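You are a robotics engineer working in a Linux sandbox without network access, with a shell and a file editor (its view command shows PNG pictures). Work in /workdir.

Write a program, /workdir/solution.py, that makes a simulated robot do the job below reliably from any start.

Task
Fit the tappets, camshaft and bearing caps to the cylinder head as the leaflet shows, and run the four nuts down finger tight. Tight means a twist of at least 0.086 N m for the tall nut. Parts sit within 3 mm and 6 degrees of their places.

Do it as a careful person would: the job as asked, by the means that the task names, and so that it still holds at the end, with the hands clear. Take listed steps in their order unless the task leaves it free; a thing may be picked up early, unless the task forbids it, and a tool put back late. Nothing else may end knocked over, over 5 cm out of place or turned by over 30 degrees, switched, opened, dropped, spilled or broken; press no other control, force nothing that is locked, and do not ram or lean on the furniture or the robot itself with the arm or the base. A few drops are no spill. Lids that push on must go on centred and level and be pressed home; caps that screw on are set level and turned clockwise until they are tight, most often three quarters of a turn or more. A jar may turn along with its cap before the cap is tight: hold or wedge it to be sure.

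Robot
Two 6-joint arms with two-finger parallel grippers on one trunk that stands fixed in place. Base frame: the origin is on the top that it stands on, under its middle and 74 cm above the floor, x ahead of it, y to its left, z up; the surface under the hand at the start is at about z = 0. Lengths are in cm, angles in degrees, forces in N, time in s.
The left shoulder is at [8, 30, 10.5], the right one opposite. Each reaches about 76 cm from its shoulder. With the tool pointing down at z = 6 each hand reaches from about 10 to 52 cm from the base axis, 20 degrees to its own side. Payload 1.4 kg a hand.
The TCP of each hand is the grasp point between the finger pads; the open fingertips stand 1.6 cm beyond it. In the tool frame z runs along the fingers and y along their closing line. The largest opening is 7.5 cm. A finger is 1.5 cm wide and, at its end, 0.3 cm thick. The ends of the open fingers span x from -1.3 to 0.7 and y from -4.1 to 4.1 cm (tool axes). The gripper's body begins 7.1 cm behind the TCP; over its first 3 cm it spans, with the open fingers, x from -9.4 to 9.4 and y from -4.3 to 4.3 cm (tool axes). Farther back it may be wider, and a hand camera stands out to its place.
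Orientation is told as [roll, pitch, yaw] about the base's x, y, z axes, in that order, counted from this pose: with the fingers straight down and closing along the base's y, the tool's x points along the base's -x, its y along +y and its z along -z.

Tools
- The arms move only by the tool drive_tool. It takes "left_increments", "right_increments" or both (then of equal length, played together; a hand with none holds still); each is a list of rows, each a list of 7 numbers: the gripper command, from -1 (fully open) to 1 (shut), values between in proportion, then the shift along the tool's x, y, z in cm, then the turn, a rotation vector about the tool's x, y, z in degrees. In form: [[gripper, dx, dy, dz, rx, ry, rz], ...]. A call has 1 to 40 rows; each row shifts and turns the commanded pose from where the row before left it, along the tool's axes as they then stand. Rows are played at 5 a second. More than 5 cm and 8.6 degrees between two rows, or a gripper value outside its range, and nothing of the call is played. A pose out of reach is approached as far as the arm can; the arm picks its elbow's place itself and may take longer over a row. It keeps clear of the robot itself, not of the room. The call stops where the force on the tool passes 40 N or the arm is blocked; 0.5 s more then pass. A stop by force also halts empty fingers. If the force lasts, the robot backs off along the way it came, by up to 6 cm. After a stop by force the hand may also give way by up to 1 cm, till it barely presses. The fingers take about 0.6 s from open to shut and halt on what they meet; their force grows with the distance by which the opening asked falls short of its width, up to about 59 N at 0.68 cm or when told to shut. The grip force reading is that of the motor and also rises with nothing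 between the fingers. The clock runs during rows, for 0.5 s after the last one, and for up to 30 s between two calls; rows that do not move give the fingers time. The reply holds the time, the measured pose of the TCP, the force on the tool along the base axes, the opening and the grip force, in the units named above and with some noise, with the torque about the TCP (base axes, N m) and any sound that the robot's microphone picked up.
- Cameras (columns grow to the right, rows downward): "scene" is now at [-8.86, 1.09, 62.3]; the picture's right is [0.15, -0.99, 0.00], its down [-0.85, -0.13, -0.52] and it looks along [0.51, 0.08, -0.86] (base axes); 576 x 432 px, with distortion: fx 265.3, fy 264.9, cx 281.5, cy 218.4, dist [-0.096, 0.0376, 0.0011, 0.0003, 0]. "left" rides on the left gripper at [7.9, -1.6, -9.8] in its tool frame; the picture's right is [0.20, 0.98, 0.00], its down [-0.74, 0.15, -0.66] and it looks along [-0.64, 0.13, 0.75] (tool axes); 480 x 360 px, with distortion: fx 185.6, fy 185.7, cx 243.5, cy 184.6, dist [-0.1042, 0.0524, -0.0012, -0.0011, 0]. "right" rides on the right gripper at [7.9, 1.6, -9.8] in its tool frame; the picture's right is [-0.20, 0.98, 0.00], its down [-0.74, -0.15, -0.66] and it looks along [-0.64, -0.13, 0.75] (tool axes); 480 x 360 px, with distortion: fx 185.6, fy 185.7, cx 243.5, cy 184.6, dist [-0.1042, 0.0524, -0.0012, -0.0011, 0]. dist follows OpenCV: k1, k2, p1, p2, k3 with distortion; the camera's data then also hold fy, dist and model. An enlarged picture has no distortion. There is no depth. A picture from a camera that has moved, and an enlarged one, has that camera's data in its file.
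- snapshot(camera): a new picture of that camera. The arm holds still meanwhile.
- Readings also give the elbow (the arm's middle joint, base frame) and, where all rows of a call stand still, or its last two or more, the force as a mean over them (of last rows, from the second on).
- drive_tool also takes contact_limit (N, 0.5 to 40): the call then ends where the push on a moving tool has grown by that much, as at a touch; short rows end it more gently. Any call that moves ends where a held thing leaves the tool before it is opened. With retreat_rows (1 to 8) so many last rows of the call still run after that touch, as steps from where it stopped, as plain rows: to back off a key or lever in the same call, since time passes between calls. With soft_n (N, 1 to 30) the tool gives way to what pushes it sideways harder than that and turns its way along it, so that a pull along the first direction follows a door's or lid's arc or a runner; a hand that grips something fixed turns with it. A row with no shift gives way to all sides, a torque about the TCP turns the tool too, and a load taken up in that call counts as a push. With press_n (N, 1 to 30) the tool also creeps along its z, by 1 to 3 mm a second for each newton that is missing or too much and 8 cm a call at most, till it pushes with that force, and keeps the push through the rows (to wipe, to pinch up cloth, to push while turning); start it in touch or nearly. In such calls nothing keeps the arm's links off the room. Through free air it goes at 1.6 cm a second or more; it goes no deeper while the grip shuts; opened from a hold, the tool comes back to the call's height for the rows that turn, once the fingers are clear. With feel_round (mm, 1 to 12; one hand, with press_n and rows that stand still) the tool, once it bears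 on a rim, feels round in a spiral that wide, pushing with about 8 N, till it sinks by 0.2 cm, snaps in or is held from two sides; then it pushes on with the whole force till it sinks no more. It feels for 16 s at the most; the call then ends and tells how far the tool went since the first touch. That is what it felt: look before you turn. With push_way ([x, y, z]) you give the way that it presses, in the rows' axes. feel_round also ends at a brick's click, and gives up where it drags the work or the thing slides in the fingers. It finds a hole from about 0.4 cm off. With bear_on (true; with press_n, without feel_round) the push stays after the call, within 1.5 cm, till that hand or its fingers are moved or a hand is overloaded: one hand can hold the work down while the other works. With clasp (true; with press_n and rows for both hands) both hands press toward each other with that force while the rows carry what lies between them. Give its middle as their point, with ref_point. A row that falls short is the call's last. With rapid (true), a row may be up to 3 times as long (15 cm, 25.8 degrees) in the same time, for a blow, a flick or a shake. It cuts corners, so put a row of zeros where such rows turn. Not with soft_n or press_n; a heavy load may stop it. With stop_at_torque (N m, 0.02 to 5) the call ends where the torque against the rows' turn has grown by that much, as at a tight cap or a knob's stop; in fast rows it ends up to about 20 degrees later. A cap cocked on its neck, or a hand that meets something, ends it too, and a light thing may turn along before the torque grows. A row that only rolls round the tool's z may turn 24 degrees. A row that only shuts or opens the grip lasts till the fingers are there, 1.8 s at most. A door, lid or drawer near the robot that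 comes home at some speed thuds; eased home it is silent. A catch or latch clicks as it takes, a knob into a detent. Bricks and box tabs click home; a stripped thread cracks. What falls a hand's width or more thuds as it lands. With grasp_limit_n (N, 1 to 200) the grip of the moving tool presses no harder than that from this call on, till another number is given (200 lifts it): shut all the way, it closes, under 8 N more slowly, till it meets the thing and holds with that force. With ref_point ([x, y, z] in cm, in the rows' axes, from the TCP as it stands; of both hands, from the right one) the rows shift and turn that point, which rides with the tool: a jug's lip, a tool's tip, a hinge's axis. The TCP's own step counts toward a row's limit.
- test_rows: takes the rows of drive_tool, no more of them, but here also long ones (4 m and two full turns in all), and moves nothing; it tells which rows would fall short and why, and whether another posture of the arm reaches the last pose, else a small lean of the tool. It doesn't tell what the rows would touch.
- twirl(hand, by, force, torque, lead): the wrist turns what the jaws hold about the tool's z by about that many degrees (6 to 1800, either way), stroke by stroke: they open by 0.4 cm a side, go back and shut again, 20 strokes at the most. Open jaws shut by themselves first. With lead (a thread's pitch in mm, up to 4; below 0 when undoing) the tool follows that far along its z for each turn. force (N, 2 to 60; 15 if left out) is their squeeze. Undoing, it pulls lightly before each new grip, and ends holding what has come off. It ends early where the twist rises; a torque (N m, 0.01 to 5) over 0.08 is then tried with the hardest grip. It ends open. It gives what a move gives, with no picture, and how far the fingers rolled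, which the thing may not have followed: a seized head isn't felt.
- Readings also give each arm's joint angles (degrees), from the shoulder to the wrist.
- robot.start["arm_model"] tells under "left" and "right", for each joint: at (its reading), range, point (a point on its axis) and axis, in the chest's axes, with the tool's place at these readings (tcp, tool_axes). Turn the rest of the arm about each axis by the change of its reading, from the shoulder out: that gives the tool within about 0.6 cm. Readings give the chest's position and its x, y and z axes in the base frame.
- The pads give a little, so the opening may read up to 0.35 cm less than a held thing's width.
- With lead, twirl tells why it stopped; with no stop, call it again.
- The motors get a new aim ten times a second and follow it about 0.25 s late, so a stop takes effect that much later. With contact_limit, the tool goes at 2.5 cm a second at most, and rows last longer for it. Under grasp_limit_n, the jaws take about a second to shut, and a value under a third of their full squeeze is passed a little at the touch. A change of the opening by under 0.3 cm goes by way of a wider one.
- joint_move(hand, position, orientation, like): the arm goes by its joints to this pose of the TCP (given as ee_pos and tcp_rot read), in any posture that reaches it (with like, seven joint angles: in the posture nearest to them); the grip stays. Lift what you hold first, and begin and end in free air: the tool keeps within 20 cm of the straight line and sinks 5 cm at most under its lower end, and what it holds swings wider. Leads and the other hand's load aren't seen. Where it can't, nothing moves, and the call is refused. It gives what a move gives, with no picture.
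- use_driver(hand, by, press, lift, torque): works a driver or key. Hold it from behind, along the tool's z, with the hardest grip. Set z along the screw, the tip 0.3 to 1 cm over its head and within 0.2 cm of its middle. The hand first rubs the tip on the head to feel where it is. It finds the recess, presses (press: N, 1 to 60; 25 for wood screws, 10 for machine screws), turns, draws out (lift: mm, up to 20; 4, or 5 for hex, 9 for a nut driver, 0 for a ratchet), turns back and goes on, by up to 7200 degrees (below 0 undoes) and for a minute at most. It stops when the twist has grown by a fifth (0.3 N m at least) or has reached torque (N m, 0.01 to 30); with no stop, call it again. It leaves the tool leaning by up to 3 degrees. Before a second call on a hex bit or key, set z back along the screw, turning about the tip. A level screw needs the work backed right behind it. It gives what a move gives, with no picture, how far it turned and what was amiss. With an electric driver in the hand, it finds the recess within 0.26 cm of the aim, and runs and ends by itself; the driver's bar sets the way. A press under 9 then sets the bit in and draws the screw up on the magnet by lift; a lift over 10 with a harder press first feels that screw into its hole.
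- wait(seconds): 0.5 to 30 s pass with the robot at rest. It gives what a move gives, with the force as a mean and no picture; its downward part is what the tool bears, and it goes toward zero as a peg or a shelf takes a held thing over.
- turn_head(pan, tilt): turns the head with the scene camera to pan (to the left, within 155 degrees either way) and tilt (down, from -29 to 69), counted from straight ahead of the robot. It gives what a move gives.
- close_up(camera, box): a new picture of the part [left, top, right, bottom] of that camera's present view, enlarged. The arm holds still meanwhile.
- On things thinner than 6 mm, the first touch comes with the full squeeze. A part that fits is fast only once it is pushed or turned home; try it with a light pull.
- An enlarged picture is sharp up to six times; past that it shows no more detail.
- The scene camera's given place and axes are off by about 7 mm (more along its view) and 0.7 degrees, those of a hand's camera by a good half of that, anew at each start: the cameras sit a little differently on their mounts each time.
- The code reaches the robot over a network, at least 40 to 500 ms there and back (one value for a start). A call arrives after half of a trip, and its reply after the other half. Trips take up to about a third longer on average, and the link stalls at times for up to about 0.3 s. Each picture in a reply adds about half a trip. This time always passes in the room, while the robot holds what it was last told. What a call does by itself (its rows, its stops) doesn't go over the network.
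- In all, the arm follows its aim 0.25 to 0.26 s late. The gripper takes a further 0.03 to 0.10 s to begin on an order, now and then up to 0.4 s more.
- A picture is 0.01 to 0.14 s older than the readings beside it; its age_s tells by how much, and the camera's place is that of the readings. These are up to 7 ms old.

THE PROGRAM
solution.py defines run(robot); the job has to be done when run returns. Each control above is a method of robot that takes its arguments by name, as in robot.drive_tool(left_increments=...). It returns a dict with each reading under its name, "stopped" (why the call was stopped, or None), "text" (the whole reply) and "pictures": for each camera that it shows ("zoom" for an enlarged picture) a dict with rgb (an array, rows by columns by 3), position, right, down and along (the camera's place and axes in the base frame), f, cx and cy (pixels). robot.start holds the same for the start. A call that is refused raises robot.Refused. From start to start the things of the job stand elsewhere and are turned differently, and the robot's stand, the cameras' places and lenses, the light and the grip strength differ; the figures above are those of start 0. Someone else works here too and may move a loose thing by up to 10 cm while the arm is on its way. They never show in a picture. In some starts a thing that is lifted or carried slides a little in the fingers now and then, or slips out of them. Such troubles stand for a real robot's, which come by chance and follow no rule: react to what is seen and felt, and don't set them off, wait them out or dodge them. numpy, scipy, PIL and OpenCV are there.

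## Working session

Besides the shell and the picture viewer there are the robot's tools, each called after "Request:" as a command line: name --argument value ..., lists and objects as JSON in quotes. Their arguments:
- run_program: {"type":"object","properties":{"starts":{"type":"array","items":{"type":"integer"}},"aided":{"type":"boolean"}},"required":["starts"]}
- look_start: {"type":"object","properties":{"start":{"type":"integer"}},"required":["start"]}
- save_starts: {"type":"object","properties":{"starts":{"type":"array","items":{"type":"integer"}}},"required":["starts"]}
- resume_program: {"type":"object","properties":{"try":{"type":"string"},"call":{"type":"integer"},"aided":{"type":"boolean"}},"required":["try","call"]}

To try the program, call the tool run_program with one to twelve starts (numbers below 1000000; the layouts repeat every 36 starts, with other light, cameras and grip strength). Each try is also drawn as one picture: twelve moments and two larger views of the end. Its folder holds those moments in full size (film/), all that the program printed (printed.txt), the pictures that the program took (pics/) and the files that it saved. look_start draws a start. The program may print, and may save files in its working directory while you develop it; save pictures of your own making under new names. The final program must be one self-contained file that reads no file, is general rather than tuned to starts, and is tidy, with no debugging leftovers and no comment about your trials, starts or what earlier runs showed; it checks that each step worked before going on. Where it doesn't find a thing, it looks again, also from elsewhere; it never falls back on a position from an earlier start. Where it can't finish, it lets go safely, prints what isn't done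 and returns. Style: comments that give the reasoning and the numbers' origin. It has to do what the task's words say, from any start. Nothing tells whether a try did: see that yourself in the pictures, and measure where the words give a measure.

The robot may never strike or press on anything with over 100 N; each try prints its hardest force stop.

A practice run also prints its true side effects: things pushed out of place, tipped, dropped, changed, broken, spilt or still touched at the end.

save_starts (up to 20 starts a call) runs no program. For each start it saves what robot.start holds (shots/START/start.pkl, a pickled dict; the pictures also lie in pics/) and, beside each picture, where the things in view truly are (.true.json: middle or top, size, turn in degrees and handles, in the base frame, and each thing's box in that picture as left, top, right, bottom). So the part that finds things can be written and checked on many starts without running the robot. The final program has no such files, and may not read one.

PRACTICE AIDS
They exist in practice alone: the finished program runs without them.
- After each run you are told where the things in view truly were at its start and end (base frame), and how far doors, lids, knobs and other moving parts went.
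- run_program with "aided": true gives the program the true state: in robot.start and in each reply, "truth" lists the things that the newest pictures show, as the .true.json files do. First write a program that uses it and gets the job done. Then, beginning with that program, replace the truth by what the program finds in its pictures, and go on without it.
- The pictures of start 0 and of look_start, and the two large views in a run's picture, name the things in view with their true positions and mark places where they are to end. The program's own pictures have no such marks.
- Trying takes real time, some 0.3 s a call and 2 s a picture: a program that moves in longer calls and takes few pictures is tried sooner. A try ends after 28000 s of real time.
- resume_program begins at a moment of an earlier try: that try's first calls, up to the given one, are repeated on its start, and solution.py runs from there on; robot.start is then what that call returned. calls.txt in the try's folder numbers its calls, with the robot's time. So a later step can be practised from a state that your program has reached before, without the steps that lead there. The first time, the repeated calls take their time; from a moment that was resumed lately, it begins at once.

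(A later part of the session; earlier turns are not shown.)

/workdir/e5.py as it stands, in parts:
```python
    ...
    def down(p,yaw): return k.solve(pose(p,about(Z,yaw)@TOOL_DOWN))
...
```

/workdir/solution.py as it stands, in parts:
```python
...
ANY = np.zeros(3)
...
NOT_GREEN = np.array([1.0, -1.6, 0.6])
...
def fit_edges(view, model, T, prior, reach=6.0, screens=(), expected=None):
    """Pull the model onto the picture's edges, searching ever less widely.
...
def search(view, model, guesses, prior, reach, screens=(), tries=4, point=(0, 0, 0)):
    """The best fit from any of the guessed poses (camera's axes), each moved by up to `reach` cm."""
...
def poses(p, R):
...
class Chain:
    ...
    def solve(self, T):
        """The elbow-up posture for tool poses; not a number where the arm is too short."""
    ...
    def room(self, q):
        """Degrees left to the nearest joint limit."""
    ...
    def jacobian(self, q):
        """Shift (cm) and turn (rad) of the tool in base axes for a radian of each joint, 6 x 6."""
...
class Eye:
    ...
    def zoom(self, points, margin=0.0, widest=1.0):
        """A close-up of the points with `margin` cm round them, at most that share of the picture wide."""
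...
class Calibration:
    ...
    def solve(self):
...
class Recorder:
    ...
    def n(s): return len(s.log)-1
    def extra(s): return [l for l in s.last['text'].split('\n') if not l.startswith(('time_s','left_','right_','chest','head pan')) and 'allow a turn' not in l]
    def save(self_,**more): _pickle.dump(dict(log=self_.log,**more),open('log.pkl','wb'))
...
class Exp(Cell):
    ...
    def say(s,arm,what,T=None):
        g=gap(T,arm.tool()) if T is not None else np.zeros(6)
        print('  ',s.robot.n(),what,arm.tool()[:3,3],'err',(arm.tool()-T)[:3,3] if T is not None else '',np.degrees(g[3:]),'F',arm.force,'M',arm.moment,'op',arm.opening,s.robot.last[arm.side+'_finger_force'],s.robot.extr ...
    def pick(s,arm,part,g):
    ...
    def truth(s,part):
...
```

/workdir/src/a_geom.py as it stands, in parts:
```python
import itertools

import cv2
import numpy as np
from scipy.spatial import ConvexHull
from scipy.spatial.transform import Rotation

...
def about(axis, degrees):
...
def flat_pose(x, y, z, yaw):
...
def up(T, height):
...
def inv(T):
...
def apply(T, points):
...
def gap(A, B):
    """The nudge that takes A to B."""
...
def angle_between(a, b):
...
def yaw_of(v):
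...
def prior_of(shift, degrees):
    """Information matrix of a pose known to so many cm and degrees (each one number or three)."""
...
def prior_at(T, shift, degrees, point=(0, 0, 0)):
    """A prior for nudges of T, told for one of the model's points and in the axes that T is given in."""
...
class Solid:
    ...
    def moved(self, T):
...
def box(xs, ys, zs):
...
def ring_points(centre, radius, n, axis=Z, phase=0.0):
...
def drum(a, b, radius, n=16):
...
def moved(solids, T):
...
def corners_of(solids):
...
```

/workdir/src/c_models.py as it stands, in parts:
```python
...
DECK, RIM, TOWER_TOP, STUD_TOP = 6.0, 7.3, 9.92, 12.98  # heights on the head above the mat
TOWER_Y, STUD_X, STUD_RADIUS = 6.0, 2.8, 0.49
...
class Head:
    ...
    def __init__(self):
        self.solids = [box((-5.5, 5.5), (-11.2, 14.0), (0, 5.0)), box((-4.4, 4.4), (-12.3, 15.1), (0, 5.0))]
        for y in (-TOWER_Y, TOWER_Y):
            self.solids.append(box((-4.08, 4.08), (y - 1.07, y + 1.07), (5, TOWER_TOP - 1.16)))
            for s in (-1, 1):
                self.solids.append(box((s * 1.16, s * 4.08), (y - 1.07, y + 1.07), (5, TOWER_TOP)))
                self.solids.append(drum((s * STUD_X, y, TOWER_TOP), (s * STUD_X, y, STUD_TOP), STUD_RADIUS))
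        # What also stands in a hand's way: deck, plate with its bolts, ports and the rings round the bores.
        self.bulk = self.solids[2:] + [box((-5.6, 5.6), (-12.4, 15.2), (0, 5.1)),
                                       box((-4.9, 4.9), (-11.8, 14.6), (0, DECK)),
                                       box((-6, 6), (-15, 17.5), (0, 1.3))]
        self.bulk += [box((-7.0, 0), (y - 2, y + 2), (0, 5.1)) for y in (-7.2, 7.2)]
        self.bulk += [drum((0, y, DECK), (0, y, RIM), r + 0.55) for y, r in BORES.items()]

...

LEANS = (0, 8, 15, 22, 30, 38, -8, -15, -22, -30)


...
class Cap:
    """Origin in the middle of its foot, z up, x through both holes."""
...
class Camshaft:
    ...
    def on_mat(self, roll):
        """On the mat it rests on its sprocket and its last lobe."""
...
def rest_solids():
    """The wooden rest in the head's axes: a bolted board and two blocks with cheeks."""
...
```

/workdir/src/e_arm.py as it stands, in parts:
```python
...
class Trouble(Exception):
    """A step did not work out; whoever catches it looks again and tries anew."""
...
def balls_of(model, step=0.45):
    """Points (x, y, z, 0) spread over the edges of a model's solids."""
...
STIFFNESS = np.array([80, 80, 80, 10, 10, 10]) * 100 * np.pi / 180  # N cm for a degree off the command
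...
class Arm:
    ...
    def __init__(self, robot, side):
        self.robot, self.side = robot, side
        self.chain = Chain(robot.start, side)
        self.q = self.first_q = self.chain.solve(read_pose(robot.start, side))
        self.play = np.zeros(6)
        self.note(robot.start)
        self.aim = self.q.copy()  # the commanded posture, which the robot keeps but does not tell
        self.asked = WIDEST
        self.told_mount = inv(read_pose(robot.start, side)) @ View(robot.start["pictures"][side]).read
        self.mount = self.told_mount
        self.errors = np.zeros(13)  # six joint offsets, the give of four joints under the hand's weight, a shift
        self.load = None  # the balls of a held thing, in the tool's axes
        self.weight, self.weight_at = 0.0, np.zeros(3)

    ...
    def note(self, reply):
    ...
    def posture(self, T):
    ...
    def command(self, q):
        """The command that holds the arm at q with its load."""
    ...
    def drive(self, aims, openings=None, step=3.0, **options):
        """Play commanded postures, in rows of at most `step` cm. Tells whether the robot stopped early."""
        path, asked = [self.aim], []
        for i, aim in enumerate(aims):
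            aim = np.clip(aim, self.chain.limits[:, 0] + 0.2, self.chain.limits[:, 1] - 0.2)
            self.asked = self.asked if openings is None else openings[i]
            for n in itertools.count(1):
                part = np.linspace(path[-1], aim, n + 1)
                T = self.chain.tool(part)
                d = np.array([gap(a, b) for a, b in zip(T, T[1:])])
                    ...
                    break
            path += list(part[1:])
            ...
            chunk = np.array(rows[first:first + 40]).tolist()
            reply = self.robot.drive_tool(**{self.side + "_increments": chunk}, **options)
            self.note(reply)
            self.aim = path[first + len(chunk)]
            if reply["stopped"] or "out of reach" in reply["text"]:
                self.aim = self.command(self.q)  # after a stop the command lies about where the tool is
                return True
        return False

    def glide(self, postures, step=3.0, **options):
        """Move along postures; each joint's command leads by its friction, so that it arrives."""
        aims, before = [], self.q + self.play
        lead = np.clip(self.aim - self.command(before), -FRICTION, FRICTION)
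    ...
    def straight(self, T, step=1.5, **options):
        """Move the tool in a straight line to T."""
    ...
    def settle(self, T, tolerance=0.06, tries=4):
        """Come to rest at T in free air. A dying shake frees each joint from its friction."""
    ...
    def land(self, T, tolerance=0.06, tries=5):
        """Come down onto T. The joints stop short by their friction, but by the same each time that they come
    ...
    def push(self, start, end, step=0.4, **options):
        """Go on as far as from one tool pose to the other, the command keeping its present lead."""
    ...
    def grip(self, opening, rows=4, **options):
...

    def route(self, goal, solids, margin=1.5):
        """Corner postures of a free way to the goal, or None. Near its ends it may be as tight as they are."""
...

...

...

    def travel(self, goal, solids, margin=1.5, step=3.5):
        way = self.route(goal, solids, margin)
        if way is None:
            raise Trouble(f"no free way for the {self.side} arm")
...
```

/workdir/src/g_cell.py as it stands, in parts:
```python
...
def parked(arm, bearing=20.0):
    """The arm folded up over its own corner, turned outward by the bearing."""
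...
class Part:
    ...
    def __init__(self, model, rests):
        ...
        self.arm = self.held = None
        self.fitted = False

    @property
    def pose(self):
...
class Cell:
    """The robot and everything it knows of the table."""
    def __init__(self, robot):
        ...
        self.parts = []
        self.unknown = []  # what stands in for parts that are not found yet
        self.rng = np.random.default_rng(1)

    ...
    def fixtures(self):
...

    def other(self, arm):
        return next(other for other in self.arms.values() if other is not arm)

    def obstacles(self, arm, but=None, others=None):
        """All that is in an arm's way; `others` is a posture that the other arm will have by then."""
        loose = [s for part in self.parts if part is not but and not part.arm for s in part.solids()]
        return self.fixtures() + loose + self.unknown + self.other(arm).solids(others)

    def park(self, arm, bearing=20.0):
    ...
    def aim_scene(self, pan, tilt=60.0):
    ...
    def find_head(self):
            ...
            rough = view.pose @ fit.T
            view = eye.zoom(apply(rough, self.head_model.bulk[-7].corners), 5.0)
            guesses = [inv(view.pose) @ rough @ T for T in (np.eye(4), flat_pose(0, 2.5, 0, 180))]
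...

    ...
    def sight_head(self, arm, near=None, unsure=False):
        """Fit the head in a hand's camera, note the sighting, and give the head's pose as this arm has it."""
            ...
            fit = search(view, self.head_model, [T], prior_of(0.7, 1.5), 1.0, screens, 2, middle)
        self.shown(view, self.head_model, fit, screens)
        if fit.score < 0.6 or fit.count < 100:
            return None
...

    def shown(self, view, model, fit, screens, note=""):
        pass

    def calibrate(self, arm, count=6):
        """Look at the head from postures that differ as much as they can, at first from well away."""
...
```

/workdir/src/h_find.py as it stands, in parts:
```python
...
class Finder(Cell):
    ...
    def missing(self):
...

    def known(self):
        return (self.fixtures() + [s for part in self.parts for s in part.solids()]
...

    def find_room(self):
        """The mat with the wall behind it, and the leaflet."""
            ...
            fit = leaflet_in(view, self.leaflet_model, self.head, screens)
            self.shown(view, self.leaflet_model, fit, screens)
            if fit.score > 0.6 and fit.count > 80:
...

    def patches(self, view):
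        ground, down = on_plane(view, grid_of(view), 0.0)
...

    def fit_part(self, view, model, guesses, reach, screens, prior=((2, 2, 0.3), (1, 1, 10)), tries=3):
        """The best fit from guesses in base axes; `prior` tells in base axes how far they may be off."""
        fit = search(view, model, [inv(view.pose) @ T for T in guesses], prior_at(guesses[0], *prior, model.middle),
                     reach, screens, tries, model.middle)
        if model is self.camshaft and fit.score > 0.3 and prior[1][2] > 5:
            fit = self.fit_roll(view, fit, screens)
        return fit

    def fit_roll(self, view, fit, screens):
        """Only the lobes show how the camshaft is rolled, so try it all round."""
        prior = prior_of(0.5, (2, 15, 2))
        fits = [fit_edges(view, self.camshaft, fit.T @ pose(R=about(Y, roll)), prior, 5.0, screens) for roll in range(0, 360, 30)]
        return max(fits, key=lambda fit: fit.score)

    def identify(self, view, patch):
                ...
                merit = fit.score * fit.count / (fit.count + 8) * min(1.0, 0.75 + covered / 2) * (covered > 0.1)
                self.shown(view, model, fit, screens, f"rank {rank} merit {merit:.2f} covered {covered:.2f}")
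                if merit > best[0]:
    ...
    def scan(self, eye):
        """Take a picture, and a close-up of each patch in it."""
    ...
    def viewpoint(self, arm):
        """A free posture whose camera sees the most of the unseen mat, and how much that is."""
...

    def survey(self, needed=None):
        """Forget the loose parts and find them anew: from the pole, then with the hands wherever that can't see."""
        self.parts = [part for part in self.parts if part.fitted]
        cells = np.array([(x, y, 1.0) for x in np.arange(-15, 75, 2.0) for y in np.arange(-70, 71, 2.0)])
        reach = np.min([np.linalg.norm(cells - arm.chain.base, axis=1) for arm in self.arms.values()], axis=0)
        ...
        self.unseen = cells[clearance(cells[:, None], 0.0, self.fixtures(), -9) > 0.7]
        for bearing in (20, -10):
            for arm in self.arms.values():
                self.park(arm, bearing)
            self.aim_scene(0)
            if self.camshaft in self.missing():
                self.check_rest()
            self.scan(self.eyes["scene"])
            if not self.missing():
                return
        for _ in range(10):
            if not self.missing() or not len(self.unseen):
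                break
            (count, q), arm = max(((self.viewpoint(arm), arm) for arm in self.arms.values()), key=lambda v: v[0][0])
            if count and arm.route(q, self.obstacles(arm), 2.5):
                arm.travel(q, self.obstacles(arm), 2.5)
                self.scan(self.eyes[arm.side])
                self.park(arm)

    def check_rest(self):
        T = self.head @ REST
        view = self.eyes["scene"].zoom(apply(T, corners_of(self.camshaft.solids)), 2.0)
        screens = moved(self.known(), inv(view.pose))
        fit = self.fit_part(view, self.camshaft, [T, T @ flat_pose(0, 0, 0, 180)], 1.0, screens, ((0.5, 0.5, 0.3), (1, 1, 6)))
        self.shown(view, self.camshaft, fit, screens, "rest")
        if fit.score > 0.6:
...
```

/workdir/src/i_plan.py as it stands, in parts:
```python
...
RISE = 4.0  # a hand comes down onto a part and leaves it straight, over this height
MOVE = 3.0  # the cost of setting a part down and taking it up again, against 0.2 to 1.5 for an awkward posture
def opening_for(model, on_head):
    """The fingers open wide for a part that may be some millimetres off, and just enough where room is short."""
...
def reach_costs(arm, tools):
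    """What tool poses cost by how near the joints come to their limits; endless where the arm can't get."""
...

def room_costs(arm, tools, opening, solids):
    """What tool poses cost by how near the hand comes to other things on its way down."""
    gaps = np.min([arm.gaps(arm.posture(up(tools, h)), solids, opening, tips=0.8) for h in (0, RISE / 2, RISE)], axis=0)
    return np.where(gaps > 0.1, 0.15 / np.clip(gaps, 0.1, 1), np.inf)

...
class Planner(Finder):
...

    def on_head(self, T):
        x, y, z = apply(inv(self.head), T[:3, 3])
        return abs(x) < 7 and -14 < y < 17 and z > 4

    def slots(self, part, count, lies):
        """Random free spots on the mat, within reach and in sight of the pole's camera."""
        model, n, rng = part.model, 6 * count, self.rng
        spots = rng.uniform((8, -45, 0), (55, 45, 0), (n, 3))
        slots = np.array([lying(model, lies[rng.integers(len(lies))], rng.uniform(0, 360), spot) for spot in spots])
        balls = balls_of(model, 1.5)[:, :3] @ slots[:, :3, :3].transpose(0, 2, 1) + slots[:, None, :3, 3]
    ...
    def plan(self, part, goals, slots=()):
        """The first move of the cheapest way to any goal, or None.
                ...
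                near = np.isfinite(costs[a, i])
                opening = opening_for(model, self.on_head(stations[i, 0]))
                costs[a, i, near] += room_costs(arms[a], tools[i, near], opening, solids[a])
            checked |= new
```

View /workdir/v/a.png

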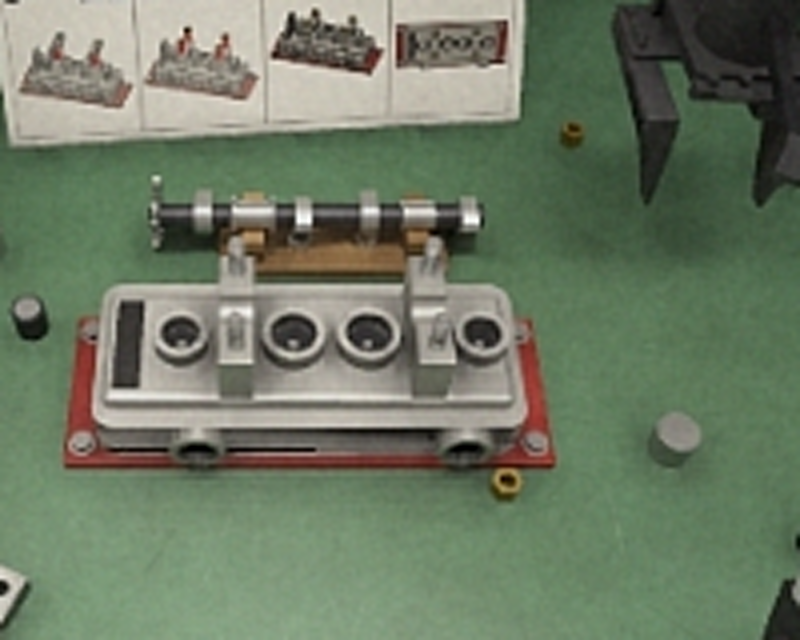

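```bash
cd /workdir; cat > ed.py <<'E'
def sub(f,a,b,cnt=1):
    f='/workdir/src/'+f if not f.startswith('/') else f
    s=open(f).read(); assert a in s,(f,a)
    assert cnt==0 or s.count(a)==1,('ambiguous',f,a,s.count(a))
    open(f,'w').write(s.replace(a,b))
E
python3 - <<'E'
from ed import sub
sub('a_geom.py','import itertools\n','import copy\nimport itertools\n')
f='c_models.py'
sub(f,'''        self.bulk = self.solids[2:] + [box((-5.6, 5.6), (-12.4, 15.2), (0, 5.1)),
                                       box((-4.9, 4.9), (-11.8, 14.6), (0, DECK)),
                                       box((-6, 6), (-15, 17.5), (0, 1.3))]
''','''        self.plate = box((-6, 6), (-15, 17.5), (0, 0.7))
        self.bulk = self.solids[2:] + [self.plate, box((-5.6, 5.6), (-12.4, 15.2), (0, 5.1)),
                                       box((-4.9, 4.9), (-11.8, 14.6), (0, DECK))]
        self.bulk += [drum((x, y, 0), (x, y, 1.4), 0.9, 8) for x in (-4.6, 4.6) for y in (-13.7, 16.3)]
''')
sub(f,'''LEANS = (0, 8, 15, 22, 30, 38, -8, -15, -22, -30)
''','''def plain(model):
    """The model as seen against metal or the fingers, where its outline has no green to go by."""
    twin = copy.copy(model)
    twin.outline = ANY if model.outline is NOT_GREEN else model.outline
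    return twin


# Each part's model tells: the `turns` that leave it looking the same, its `width` between the fingers, the tool's
# poses on it (`holds`) with how unwelcome each is (`efforts`), and the ways in which it `lies` on the mat.
LEANS = (0, 8, 15, 22, 30, 38, -8, -15, -22, -30)
''')
f='g_cell.py'
sub(f,"self.head_model.bulk[-7].corners","self.head_model.plate.corners")
sub(f,'''        self.shown(view, self.head_model, fit, screens)
''','''        self.shown(view, self.head_model, fit, screens)  # dev
''')
sub(f,'''    def shown(self, view, model, fit, screens, note=""):
        pass

''','')
sub(f,'''        self.fitted = False
''','''        self.place = None  # its place on the head, once it is fitted there
        self.tight = False
''')
f='h_find.py'
sub(f,"self.shown(view, self.leaflet_model, fit, screens)","self.shown(view, self.leaflet_model, fit, screens)  # dev")
sub(f,'''covered {covered:.2f}")''','''covered {covered:.2f}")  # dev''')
sub(f,'''screens, "rest")''','''screens, "rest")  # dev''')
sub(f,'''prior=((2, 2, 0.3), (1, 1, 10)), tries=3):''','''prior=((2, 2, 0.15), (0.5, 0.5, 10)), tries=3):''')
sub(f,'''        fit = search(view, model, [inv(view.pose) @ T for T in guesses], prior_at(guesses[0], *prior, model.middle),
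                     reach, screens, tries, model.middle)
        if model is self.camshaft and fit.score > 0.3 and prior[1][2] > 5:
            fit = self.fit_roll(view, fit, screens)
        return fit

    def fit_roll(self, view, fit, screens):
        """Only the lobes show how the camshaft is rolled, so try it all round."""
        prior = prior_of(0.5, (2, 15, 2))
        fits = [fit_edges(view, self.camshaft, fit.T @ pose(R=about(Y, roll)), prior, 5.0, screens) for roll in range(0, 360, 30)]
        return max(fits, key=lambda fit: fit.score)
''','''        fit = search(view, model, [inv(view.pose) @ T for T in guesses], prior_at(guesses[0], *prior, model.middle),
                     reach, screens, tries, model.middle)
        if model.name == "camshaft" and fit.score > 0.3 and reach > 0.9:
            # Only the lobes show how it is rolled, so try it all round.
            rolled = [fit.T @ pose(R=about(Y, roll)) for roll in range(0, 360, 30)]
            fits = [fit_edges(view, model, T, prior_of(0.3, (1, 15, 2)), 5.0, screens) for T in rolled]
            fit = max(fits, key=lambda fit: fit.score)
        return fit
''')
sub(f,'''        self.parts = [part for part in self.parts if part.fitted]
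''','''        self.parts = [part for part in self.parts if self.on_head(part.pose)]
''')
sub(f,'''    def survey(self, needed=None):''','''    def survey(self):''')
sub(f,'''    def known(self):''','''    def on_head(self, T):
        x, y, z = apply(inv(self.head), T[:3, 3])
        return abs(x) < 7 and -14 < y < 17 and z > 4

    def known(self):''')
sub(f,'''    def patches(self, view):''','''    def patches(self, view):''')
sub(f,'''        for bearing in (20, -10):
            for arm in self.arms.values():
                self.park(arm, bearing)
            self.aim_scene(0)
            if self.camshaft in self.missing():
                self.check_rest()
            self.scan(self.eyes["scene"])
            if not self.missing():
                return
        for _ in range(10):
            if not self.missing() or not len(self.unseen):
                break
            (count, q), arm = max(((self.viewpoint(arm), arm) for arm in self.arms.values()), key=lambda v: v[0][0])
            if count and arm.route(q, self.obstacles(arm), 2.5):
                arm.travel(q, self.obstacles(arm), 2.5)
                self.scan(self.eyes[arm.side])
                self.park(arm)
''','''        for arm in self.arms.values():
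            self.park(arm)
        self.aim_scene(0)
        if self.camshaft in self.missing():
            self.check_rest()
        self.scan(self.eyes["scene"])
        if self.missing():
            for arm in self.arms.values():
                self.park(arm, -15)
            self.scan(self.eyes["scene"])
        for _ in range(10):
            if not self.missing() or not len(self.unseen):
                break
            for arm in self.arms.values():
                self.park(arm)
            (count, q), arm = max(((self.viewpoint(arm), arm) for arm in self.arms.values()), key=lambda v: v[0][0])
            if count and arm.route(q, self.obstacles(arm), 2.5):
                arm.travel(q, self.obstacles(arm), 2.5)
                self.scan(self.eyes[arm.side])
''')
f='i_plan.py'
sub(f,'''    def on_head(self, T):
        x, y, z = apply(inv(self.head), T[:3, 3])
        return abs(x) < 7 and -14 < y < 17 and z > 4

''','')
f='e_arm.py'
sub(f,'''            if reply["stopped"] or "out of reach" in reply["text"]:
                self.aim = self.command(self.q)  # after a stop the command lies about where the tool is
                return True
''','''            if reply["stopped"] or "out of reach" in reply["text"]:
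                slipped = self.load is not None and "left the tool" in reply["text"]
                self.weight *= not slipped
                self.aim = self.command(self.q)  # after a stop the command lies about where the tool is
                if slipped:
                    raise Trouble("a part slipped out of the fingers")
                return True
''')
sub(f,'''    def route(self, goal''','''    def unload(self):
        """Leave the load's weight to what it rests on, or the hand would spring up as it opens."""
        if self.weight:
            bearing = self.command(self.q) - self.q
            self.weight = 0.0
            self.drive(np.linspace(self.aim, self.aim - bearing, 5))

    def route(self, goal''')
sub(f,'''        way = self.route(goal, solids, margin)
        if way is None:''','''        way = None if np.isnan(goal).any() else self.route(goal, solids, margin)
        if way is None:''')
f='g_cell.py'
sub(f,"return self.fixtures() + loose + self.unknown + self.other(arm).solids(others)","return self.fixtures() + loose + self.unknown() + self.other(arm).solids(others)")
sub(f,'''        self.unknown = []  # what stands in for parts that are not found yet
''','')
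sub(f,'''    def other(self, arm):''','''    def unknown(self):
        """While parts are missing, any spot of the mat may hold one, the camshaft's sprocket being the tallest."""
        return [box((-20, 80), (-80, 80), (0, 5.5))] if len(self.parts) < 11 else []

    def other(self, arm):''')
E
cat > src/j_job.py <<'E'


# ---------------------------------------------------------------- handling the parts

class Place:
    """Where a part belongs, in the head's axes. It begins to go in at `entry` above that, and is let go at `drop`."""

    def __init__(self, name, model, point, entry, drop=0.0):
        self.name, self.model, self.seat, self.entry, self.drop = name, model, pose(point), entry, drop


NUT_SEAT = TOWER_TOP + Cap.height
NUT_SET = STUD_TOP - 0.4  # a nut slides this far onto its stud before the thread takes
PITCH = 0.15
CAMSHAFT_WEIGHT = 5.3
# Where to try next when a part does not go in: the bores and holes catch from about 1.5 mm off.
PROBES = np.r_[[(0, 0, 0)] * 2, ring_points((0, 0, 0), 0.15, 6)]


class Handler(Planner):
    """Picks parts up, fits them and sets them down, checking each by sight."""

    def sight(self, arm, part, reach, prior, guesses=(np.eye(4),)):
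        """A part's pose in a close-up from a hand's camera, or None if it does not show within reach."""
        view = self.eyes[arm.side].zoom(corners_of(part.solids()), reach + 0.3, 0.6)
        screens = self.screens(view, part) + moved(self.head_model.solids + rest_solids(), inv(view.pose) @ self.head)
        model = plain(part.model) if part.arm or self.on_head(part.pose) else part.model
        fit = self.fit_part(view, model, [part.pose @ T for T in guesses], reach, screens, prior)
        self.shown(view, model, fit, screens, "held" if part.arm else "", part.pose)  # dev
        return view.pose @ fit.T if fit.score > 0.42 and fit.count > 15 else None

    def locate(self, arm, part, reach):
        """Find a resting part anew, for someone may have moved it."""
        yaws = (0, -20, 20) if reach > 0.9 and part.model is self.nut else (0,)
        T = self.sight(arm, part, reach, prior_at(part.pose, (1, 1, 0.3), (0.7, 0.7, 6), part.model.middle),
                       [flat_pose(0, 0, 0, yaw) for yaw in yaws])
        if T is None:
            self.parts.remove(part)
            raise Trouble(f"a {part.model.name} is not where it was")
        part.rests = T

    def check_hold(self, arm, part):
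        """See how the part sits in the fingers. It can only slide and pivot between them."""
        if arm.opening < part.model.width - 0.5:
            raise Trouble(f"the {part.model.name} is not in the fingers")
        pivot = apply(inv(part.held), 0.7 * Z)
        for reach, tilts in ((0.5, (0,)), (0.89, (0, -10, 10, -20, 20, -35, 35))):
            guesses = [inv(part.held) @ pose(0.7 * Z, about(Y, tilt)) @ pose(-0.7 * Z) @ part.held for tilt in tilts]
            T = self.sight(arm, part, reach, prior_at(part.held, (0.4, 0.1, 0.4), (1.5, 5, 1.5), pivot), guesses)
            if T is not None:
                self.carry(arm, part, inv(arm.tool()) @ T)
                return
        raise Trouble(f"the {part.model.name} does not show in the fingers")

    def carry(self, arm, part, held):
        part.arm, part.held, part.place = arm, held, None
        arm.load = balls_of(part.model, 0.8)
        arm.load[:, :3] = apply(held, arm.load[:, :3])
        arm.weight, arm.weight_at = CAMSHAFT_WEIGHT * (part.model is self.camshaft), apply(held, 2 * Y)

    def pick(self, arm, part, grasp, hold, opening):
        """Take a part with the tool at `grasp` in its axes; the closing fingers square it up to `hold`."""
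        self.park(self.other(arm))
        arm.grip(opening, 2, grasp_limit_n=200)
        arm.travel(arm.posture(up(part.pose @ grasp, RISE + 1)), self.obstacles(arm))
        for height, reach in ((1.5, 2.0), (0.0, 0.6)):
            self.locate(arm, part, reach)
            q = arm.posture(part.pose @ grasp)
            if arm.chain.room(q) < 0.5 or arm.gaps(q, self.obstacles(arm, part), tips=0.8) < -0.25:
                raise Trouble(f"no room for the hand at the {part.model.name}")
            if arm.straight(up(part.pose @ grasp, height)):
                raise Trouble(f"the hand met something at the {part.model.name}")
        self.say(arm, "down", part.pose @ grasp)  # dev
        arm.grip(0, 5)
        self.say(arm, "shut", part.pose @ grasp)  # dev
        if not -0.35 < arm.opening - part.model.width < 0.35:
            raise Trouble(f"the fingers did not get the {part.model.name}")
        held = inv(hold)
        off = apply(inv(arm.tool()) @ part.pose, part.model.middle) - apply(inv(grasp), part.model.middle)
        self.carry(arm, part, pose(off * [1, 0, 1]) @ held)
        arm.straight(up(arm.tool(), RISE - 0.5))
        self.say(arm, "lifted")  # dev
        self.check_hold(arm, part)

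    def let_go(self, arm, part):
        part.rests, part.arm, arm.load = part.pose, None, None
        arm.unload()
        arm.grip(arm.opening + 0.9, 3)
        arm.straight(up(arm.tool(), RISE - 1))

    def hold_costs(self, arm, part, ends):
        """What it costs to bring the part, as it is really held, to each of the poses."""
        tools = np.asarray(ends) @ inv(part.held)
        costs = reach_costs(arm, tools)
        near = np.isfinite(costs)
        if near.any():
            costs[near] += room_costs(arm, tools[near], arm.opening + 0.9, self.obstacles(arm), 0.3)
        return costs

    def set_down(self, arm, part, wish=None):
        """Put the held part on the mat, at the wished pose or on a near free spot."""
        if wish is None or self.hold_costs(arm, part, [wish])[0] == np.inf:
            ends = np.array(self.slots(part, 300))
            costs = self.hold_costs(arm, part, ends) + np.linalg.norm(ends[:, :3, 3] - part.pose[:3, 3], axis=1) / 20
            if costs.min() == np.inf:
                raise Trouble(f"no spot to put the {part.model.name} down")
            wish = ends[costs.argmin()]
        arm.travel(arm.posture(up(wish @ inv(part.held), RISE - 1)), self.obstacles(arm))
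        self.check_hold(arm, part)
        arm.straight(up(wish @ inv(part.held), 0.8))
        arm.straight(up(wish @ inv(part.held), -0.15), 0.3)
        self.say(arm, "set down", wish @ inv(part.held))  # dev
        self.let_go(arm, part)
        part.rests = pose((part.pose[:3, 3] - wish[:3, 3]) * [1, 1, 0]) @ wish
        self.locate(arm, part, 2.0)

    def head_near(self, arm, T):
        """The head as this hand's camera sees it round a pose: what is left of the arm's errors cancels in it."""
        head = self.sight_head(arm, apply(self.head, T[:3, 3]))
        if head is None:
            raise Trouble("the hand's camera does not make out the head")
        return head

    def insert(self, arm, part, place, seat):
        """Bring the held part to its seat (head's axes). It goes in freely or not at all, so it is never forced."""
        arm.travel(arm.posture(up(self.head @ seat @ inv(part.held), place.entry + 2)), self.obstacles(arm), 1.2)
        for probe in PROBES:
            self.check_hold(arm, part)
            if self.hold_costs(arm, part, [up(self.head @ seat, place.drop + 0.4)])[0] == np.inf:
                raise Trouble(f"the {part.model.name} has shifted too far in the fingers")
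            arm.straight(up(self.head_near(arm, seat) @ seat @ inv(part.held), place.entry + 0.7))
            tool = pose(probe) @ self.head_near(arm, seat) @ seat @ inv(part.held)
            above, within = up(tool, place.entry + 0.4), up(tool, place.entry - 0.8)
            arm.land(above)
            self.say(arm, "hover", above)  # dev
            within = up(within, above[2, 3] - arm.tool()[2, 3])
            arm.push(above, within, 0.25)
            self.say(arm, "peck", up(tool, place.entry))  # dev
            if arm.tool()[2, 3] < tool[2, 3] + place.entry - min(0.35, 0.6 * place.entry):
                break
            arm.push(within, up(above, 0.8))
        else:
            raise Trouble(f"the {part.model.name} does not go in")
        # The fingers must stay clear of the bore's rim, so a tappet slides the last bit by itself.
        heights = np.arange(-0.4 + place.drop, place.entry - 0.8, 0.1)
        if len(heights):
            gaps = arm.gaps(arm.posture(np.array([up(tool, h) for h in heights])), self.obstacles(arm))
            depth = heights[np.argmax(gaps > 0.15)] if place.drop and gaps.max() > 0.15 else heights[0]
            arm.push(up(tool, place.entry - 0.8), up(tool, depth))
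            self.say(arm, "seat", up(tool, depth))  # dev
        self.let_go(arm, part)
        part.rests = self.head @ seat

    def check_seat(self, arm, part, place):
        """The part counts as fitted if it is seen well within the task's 3 mm and 6 degrees."""
        head = self.head_near(arm, place.seat)
        part.rests = head @ inv(self.head) @ part.rests
        self.locate_on_head(arm, part)
        seen = inv(head) @ part.rests
        part.rests = self.head @ seen
        off = min((gap(place.seat @ turn, seen) for turn in part.model.turns), key=lambda d: np.linalg.norm(d[3:]))
        if len(part.model.turns) > 2:
            off[5] = 0
        self.note("   seat off", off[:3], np.degrees(off[3:]), truth=part)  # dev
        if np.linalg.norm(off[:3]) > 0.25 or np.linalg.norm(off[3:]) > np.radians(4.5):
            raise Trouble(f"the {part.model.name} does not sit in its place")
        part.place = place

    def locate_on_head(self, arm, part):
        yaws = (0, -20, 20) if part.model is self.nut else (0,)
        T = self.sight(arm, part, 0.8, prior_of(0.3, (3, 3, 8)), [flat_pose(0, 0, 0, yaw) for yaw in yaws])
        if T is None:
            self.parts.remove(part)
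            raise Trouble(f"the {part.model.name} does not show in its place")
        part.rests = T

    def bring(self, move, part, place):
        """Make a move; it ends in the place if it has one and the real hold allows it, otherwise on the mat."""
        arm, part.rests = move.arm, move.start
        self.pick(arm, part, move.hold, move.hold, opening_for(part.model, self.on_head(part.pose)))
        if place:
            seats = place.seat @ part.model.turns
            costs = self.hold_costs(arm, part, up(self.head @ seats, place.drop + 0.4))
            if costs.min() < np.inf:
                self.insert(arm, part, place, seats[costs.argmin()])
                self.check_seat(arm, part, place)
                return
        self.set_down(arm, part, None if place else move.end)
E
cat > src/k_nuts.py <<'E'


# ---------------------------------------------------------------- running the nuts down

NUT_GRIP = 15.0


class Fitter(Handler):
    """Runs the nuts down. The wrist can't point straight down this high, so the leaning hand swings round the stud."""

    def choose_stroke(self, nut):
        """The arm, the tool's pose on the nut at a stroke's start, and the stroke's length in degrees."""
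        best = (np.inf,)
        holds = up(self.nut.holds, 0.1)
        tools = yaws(15)[None] @ holds[:, None]
        low = up(nut.pose, NUT_SEAT - nut.pose[2, 3])
        for arm in self.arms.values():
            costs = np.maximum(reach_costs(arm, nut.pose @ tools), reach_costs(arm, low @ tools))
            near = np.isfinite(costs)
            if near.any():
                solids = self.obstacles(arm, nut, parked(self.other(arm)))
                costs[near] += room_costs(arm, low @ tools[near], self.nut.width + 0.9, solids)
            costs += self.nut.efforts[:, None] + self.rng.uniform(0, 0.5 * self.setbacks, costs.shape)
            costs += 0.5 * (np.abs(arm.q - parked(arm)).max() < 3)  # the hand that is out anyway goes first
            for span in (120, 60):
                worst = np.max([np.roll(costs, k, 1) for k in range(span // 15 + 1)], axis=0)[:, ::4] + 240 / span
                hold, start = np.unravel_index(worst.argmin(), worst.shape)
                if worst.min() < best[0]:
                    best = (worst.min(), arm, tools[hold, 4 * start], span)
        if best[0] == np.inf:
            raise Trouble("no hand has room to turn a nut")
        self.note("stroke", best[0], best[1].side, best[3], best[1].posture(nut.pose @ best[2]))  # dev
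        return best[1:]

    def follow_nut(self, arm, nut):
        """Look at a nut on its stud. Gives its pose as this arm has it, and its height on the head."""
        head = self.head_near(arm, nut.place.seat)
        nut.rests = head @ inv(self.head) @ nut.rests
        self.locate_on_head(arm, nut)
        seen = inv(head) @ nut.rests
        self.note("   nut", seen[:3, 3] - nut.place.seat[:3, 3], yaw_of(seen[:3, 0]), angle_between(seen[:3, 2], Z), truth=nut)  # dev
        if np.linalg.norm((seen - nut.place.seat)[:2, 3]) > 0.3 or angle_between(seen[:3, 2], Z) > 8:
            nut.rests, nut.place = self.head @ seen, None
            raise Trouble("a nut does not sit on its stud")
        seen = flat_pose(*nut.place.seat[:2, 3], seen[2, 3], yaw_of(seen[:3, 0]))
        nut.rests = self.head @ seen
        return head @ seen, seen[2, 3]

    def run_down(self, nut):
        arm, grasp, span = self.choose_stroke(nut)
        self.park(self.other(arm))
        arm.grip(self.nut.width + 0.9, 2)
        arm.travel(arm.posture(up(nut.pose @ grasp, 2.5)), self.obstacles(arm), 1.2)
        T, height = self.follow_nut(arm, nut)
        arm.straight(up(T @ grasp, 1.2))
        arm.land(T @ grasp, 0.1, 2)
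        for stroke in range(45):
            if stroke % 4 == 3:
                T, height = self.follow_nut(arm, nut)
            swing = np.array([T @ flat_pose(0, 0, -PITCH * a / 360, -a) @ grasp for a in np.linspace(0, span, span // 8 + 1)])
            arm.grip(0, 4, grasp_limit_n=NUT_GRIP)
            self.say(arm, "grip %d" % stroke, swing[0])  # dev
            stopped = arm.glide(arm.posture(swing[1:]), stop_at_torque=0.15)
            self.say(arm, "turned", swing[-1], twist=True)  # dev
            if stopped or arm.opening > self.nut.width + 0.1:
                break
            arm.grip(self.nut.width + 0.9, 2)
            T = up(T, -PITCH * span / 360)
            nut.rests = up(nut.rests, -PITCH * span / 360)
            arm.glide(arm.posture(np.array([T @ flat_pose(0, 0, 0, -a) @ grasp for a in np.linspace(span, 0, span // 8 + 1)[1:]])))
        arm.grip(self.nut.width + 0.9, 2)
        arm.straight(up(arm.tool(), 2.5))
        arm.settle(arm.tool())
        self.follow_nut(arm, nut)
        nut.tight = True
E
cat > src/l_run.py <<'E'


# ---------------------------------------------------------------- the job

class Job(Fitter):
    """The leaflet's steps in their order, each tried anew after a setback."""

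    def __init__(self, robot):
        super().__init__(robot)
        # A tappet's foot enters at the rim, the camshaft's journals at the saddles' edges, a cap at the studs' tips.
        self.places = [Place(f"the {model.name} at {y} cm", model, (0, y, DECK), RIM - DECK, 0.45)
                       for model, ys in ((self.large, (-2.4, 2.4)), (self.small, (-9.6, 9.6))) for y in ys]
        self.places.append(Place("the camshaft", self.camshaft, (0, 0, 10.0), 1.5))
        self.places += [Place(f"the cap at {y} cm", self.cap, (0, y, TOWER_TOP), STUD_TOP - TOWER_TOP) for y in (-TOWER_Y, TOWER_Y)]
        self.places += [Place(f"the nut at {x}, {y} cm", self.nut, (x, y, NUT_SET), STUD_TOP - NUT_SET)
                        for x in (-STUD_X, STUD_X) for y in (-TOWER_Y, TOWER_Y)]
        self.calibrated = []

    def open_places(self):
        return [place for place in self.places if not any(part.place is place for part in self.parts)]

    def loose_nuts(self):
        return [part for part in self.parts if part.model is self.nut and part.place and not part.tight]

    def get_ready(self):
        for arm in self.arms.values():
            self.park(arm)
        if self.calibration is None:
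            self.find_head()
        if self.leaflet is None:
            self.find_room()
        for arm in self.arms.values():
            if arm not in self.calibrated:
                self.calibrate(arm)
                self.calibrated.append(arm)
                self.park(arm)

    def fit_next(self):
        """One move toward the leaflet's first open step: the cheapest pairing of its parts and places."""
        model = self.open_places()[0].model
        places = [place for place in self.open_places() if place.model is model]
        parts = [part for part in self.parts if part.model is model and not part.place]
        if not parts:
            raise Trouble(f"a {model.name} is not to be found")
        goals = [up(self.head @ place.seat, place.drop) for place in places]
        moves = [[self.plan(part, [goal]) for goal in goals] for part in parts]
        costs = np.array([[move.cost if move else 3 * MOVE + 3 for move in row] for row in moves])
        i, j = min(zip(*linear_sum_assignment(costs)), key=lambda pair: costs[pair])
        part, move = parts[i], moves[i][j]
        if costs[i, j] > 2 * MOVE + 2:
            move = self.plan(part, [goals[j]], self.slots(part, 200 if model is self.camshaft else 50))
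        if move is None:
            raise Trouble(f"no hand can bring the {model.name}")
        self.note("move", model.name, move.arm.side, "%.1f" % move.cost, part.pose[:3, 3], places[j].name if move.goal is not None else move.end[:3, 3], "lean", angle_between(move.hold[:3, 2], -Z))  # dev
        self.bring(move, part, None if move.goal is None else places[j])

    def recover(self):
        """Get the hands empty and clear of everything."""
        for arm in self.arms.values():
            part = next((part for part in self.parts if part.arm is arm), None)
            if part and arm.opening < part.model.width - 0.5:
                self.parts.remove(part)
                part, arm.load, arm.weight = None, None, 0.0
            if np.abs(arm.q - parked(arm)).max() < 3:
                continue
            if not part and arm.asked < 1:
                arm.grip(arm.opening + 0.9, 3)
            if arm.gaps(arm.q, self.obstacles(arm), load=arm.load) < 2:
                rises = [h for h in (RISE, 3, 2, 1) if arm.chain.room(arm.posture(up(arm.tool(), h))) > 0.5]
                arm.straight(up(arm.tool(), max(rises, default=0)))
            arm.settle(arm.tool(), 0.2, 2)
            if part:
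                self.set_down(arm, part)

    def step(self):
        if len(self.calibrated) < 2:
            self.get_ready()
        if self.missing() and (self.setbacks or not self.parts):
            self.survey()
            self.surveyed()  # dev
        if self.loose_nuts():
            self.run_down(self.loose_nuts()[0])
        else:
            self.fit_next()

    def work(self):
        upset, done = False, 0
        while (self.open_places() or self.loose_nuts()) and self.setbacks < 8:
            try:
                if upset:
                    self.recover()
                upset = False
                self.step()
            except (Trouble, self.robot.Refused) as trouble:
                print(f"Setback: {trouble}.")
                self.troubled()  # dev
                upset, self.setbacks = True, self.setbacks + 1
            progress = sum(bool(part.place) + part.tight for part in self.parts)
            if progress > done:
                done, self.setbacks = progress, 0

    def finish(self):
        try:
            if self.setbacks:
                self.recover()
            for arm in self.arms.values():
                self.park(arm)
        except (Trouble, self.robot.Refused) as trouble:
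            print(f"The hands could not be drawn back: {trouble}.")
        undone = [place.name + " is not fitted" for place in self.open_places()]
        undone += [nut.place.name + " is not tight" for nut in self.loose_nuts()]
        print("Not done: " + "; ".join(undone) + "." if undone else "All parts are fitted and the four nuts are tight.")


def run(robot):
    job = Job(robot)
    job.work()
    job.finish()
E
python3 - <<'E'
from ed import sub
sub('a_geom.py','from scipy.spatial import ConvexHull\n','from scipy.optimize import linear_sum_assignment\nfrom scipy.spatial import ConvexHull\n')
f='h_find.py'
sub(f,'''    def fit_part(self, view, model, guesses, reach, screens, prior=((2, 2, 0.15), (0.5, 0.5, 10)), tries=3):
        """The best fit from guesses in base axes; `prior` tells in base axes how far they may be off."""
        fit = search(view, model, [inv(view.pose) @ T for T in guesses], prior_at(guesses[0], *prior, model.middle),
                     reach, screens, tries, model.middle)
''','''    def fit_part(self, view, model, guesses, reach, screens, prior=None):
        """The best fit from guesses in base axes. Without a prior the part is taken to lie level as guessed."""
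        prior = prior_at(guesses[0], (2, 2, 0.15), (0.5, 0.5, 10), model.middle) if prior is None else prior
        fit = search(view, model, [inv(view.pose) @ T for T in guesses], prior, reach, screens, 3, model.middle)
''')
sub(f,"1.0, screens, ((0.5, 0.5, 0.3), (1, 1, 6)))","1.0, screens, prior_of(0.3, 1))")
f='i_plan.py'
sub(f,'''def room_costs(arm, tools, opening, solids):
    """What tool poses cost by how near the hand comes to other things on its way down."""
    gaps = np.min([arm.gaps(arm.posture(up(tools, h)), solids, opening, tips=0.8) for h in (0, RISE / 2, RISE)], axis=0)
''','''def room_costs(arm, tools, opening, solids, slack=0.0):
    """What tool poses cost by how near the hand comes to other things on its way down."""
    gaps = np.min([arm.gaps(arm.posture(up(tools, h)), solids, opening, tips=0.8) for h in (0, RISE / 2, RISE)], axis=0)
    gaps += slack
''')
sub(f,'''    def slots(self, part, count, lies):''','''    def slots(self, part, count):''')
sub(f,'''        spots = rng.uniform((8, -45, 0), (55, 45, 0), (n, 3))
''','''        # The camshaft stays put in any roll that has the round back of its last lobe on the mat.
        lies = [model.on_mat(roll) for roll in range(-50, 91, 20)] if model is self.camshaft else [np.eye(4)]
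        spots = rng.uniform((8, -45, 0), (55, 45, 0), (n, 3))
''')
sub(f,'''                opening = opening_for(model, self.on_head(stations[i, 0]))
                costs[a, i, near] += room_costs(arms[a], tools[i, near], opening, solids[a])
''','''                opening = opening_for(model, self.on_head(stations[i, 0]))
                costs[a, i, near] += room_costs(arms[a], tools[i, near], opening, solids[a])
''')
E
cat > devtail.py <<'E'


# ---- development tail (not part of the final program)
import pickle as _pickle, time as _time, os as _os, traceback as _tb
cv2.setNumThreads(1)
np.set_printoptions(precision=2,suppress=True,linewidth=220,floatmode='fixed',sign=' ')
def _pack(r):
    r=dict(r)
    if r.get('pictures'):
        r['pictures']={k:dict(p,rgb=cv2.imencode('.png',np.asarray(p['rgb']),[cv2.IMWRITE_PNG_COMPRESSION,1])[1]) for k,p in r['pictures'].items()}
    return r
class Recorder:
    def __init__(s,robot):
        s._robot=robot; s.start=robot.start; s.Refused=robot.Refused; s.count=0; s.things={}; s.last=robot.start; s.truth=robot.start.get('truth') or []; s.alltruth=list(s.truth)
        s.file=open('log.pkl','wb'); s.put(('start',{},_pack(robot.start)))
    def put(s,x): _pickle.dump(x,s.file); s.file.flush()
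    def __getattr__(s,name):
        f=getattr(s._robot,name)
        def call(**kw):
            r=f(**kw); s.count+=1; s.put((name,kw,_pack(r)))
            if r.get('pictures') and 'truth' in r: s.truth=r['truth']; s.alltruth+=r['truth']
            if 'time_s' in r: s.last=r
            if name=='drive_tool' and s.extra(): print('  ',s.count,'!!',s.extra())
            return r
        return call
    def extra(s): return [l for l in s.last['text'].split('\n') if l and not l.startswith(('time_s','left_','right_','chest','head pan')) and 'allow a turn' not in l]
def _note(s,*a,truth=None):
    t=''
    if truth is not None:
        m=apply(truth.pose,truth.model.middle)
        t=[(t['name'][:7],t['centre'],t['yaw'],t['tilt']) for t in s.robot.truth if truth.model.name.split()[-1] in t['name'] and np.linalg.norm(np.array(t['centre'])-m)<2.2]
    print(s.robot.count,'t%.0f'%s.robot.last['time_s'],*['%.2f'%x if isinstance(x,float) else x for x in a],t,flush=True)
def _shown(s,view,model,fit,screens,note='',guess=None):
    name=getattr(model,'name',type(model).__name__)
    s.robot.put(('fit',s.robot.count,dict(name=name,note=note,T=fit.T,pose=view.pose,score=fit.score,count=fit.count,screens=[(x.corners,x.planes) for x in screens],plain=getattr(model,'outline',None) is ANY)))
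    if name=='Head': guess=s.head
    g=''
    if guess is not None:
        d=gap(guess,view.pose@fit.T); g='%s %s'%(d[:3],np.degrees(d[3:]))
    print('    ',s.robot.count,view.eye.name,'sees',name,note,'%.2f'%fit.score,fit.count,g)
def _say(s,arm,what,T=None,twist=False):
    e='' if T is None else 'err %s %s'%((arm.tool()-T)[:3,3],np.degrees(gap(T,arm.tool())[3:]))
    if twist: e+=' twist %.3f M %s'%(np.linalg.solve(arm.chain.jacobian(arm.q).T,STIFFNESS*(arm.aim-arm.q))[5]/100,arm.moment)
    print('  ',s.robot.count,what,e,'F',arm.force.round(0),'op',arm.opening,s.robot.last[arm.side+'_finger_force'])
def _surveyed(s):
    s.note('survey: missing',[m.name for m in s.missing()],'head',s.head[:2,3],yaw_of(s.head[:3,0]),'cpu',_time.process_time())
    for p in s.parts:
        if p.place: continue
        m=apply(p.pose,p.model.middle); T=[t for t in s.robot.alltruth if p.model.name.split()[-1] in t['name'] and (p.model.name.split()[0] in t['name'])]
        t=min(T,key=lambda t:np.linalg.norm(m-t['centre'])) if T else None
        print('     ',p.model.name,m,'yaw %.0f tilt %.0f'%(yaw_of(p.pose[:3,1]),angle_between(p.pose[:3,2],Z)),t and (m-t['centre'],t['yaw'],t['tilt']))
def _troubled(s):
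    s.note('TROUBLE at',[f.name for f in _tb.extract_tb(__import__('sys').exc_info()[2])][1:],[(a.side,a.tool()[:3,3]) for a in s.arms.values()])
Cell.note=_note; Cell.shown=_shown; Cell.say=_say; Cell.surveyed=_surveyed; Cell.troubled=_troubled
_run=run
def run(robot):
    t=_time.time()
    try: _run(Recorder(robot))
    finally: print('real %.0f cpu %.0f'%(_time.time()-t,_time.process_time()))
E
cat > build.sh <<'E'
#!/bin/bash
# build.sh dev [extra files] | final
cd /workdir
if [ "$1" = final ]; then cat src/*.py | grep -v '  # dev$' > solution.py; else shift; cat src/*.py devtail.py "$@" > solution.py; fi
python3 -m py_compile solution.py && wc -l solution.py
E
chmod +x build.sh; ./build.sh dev; python3 -m pyflakes solution.py 2>/dev/null | head
```

```text
2176 solution.py
```

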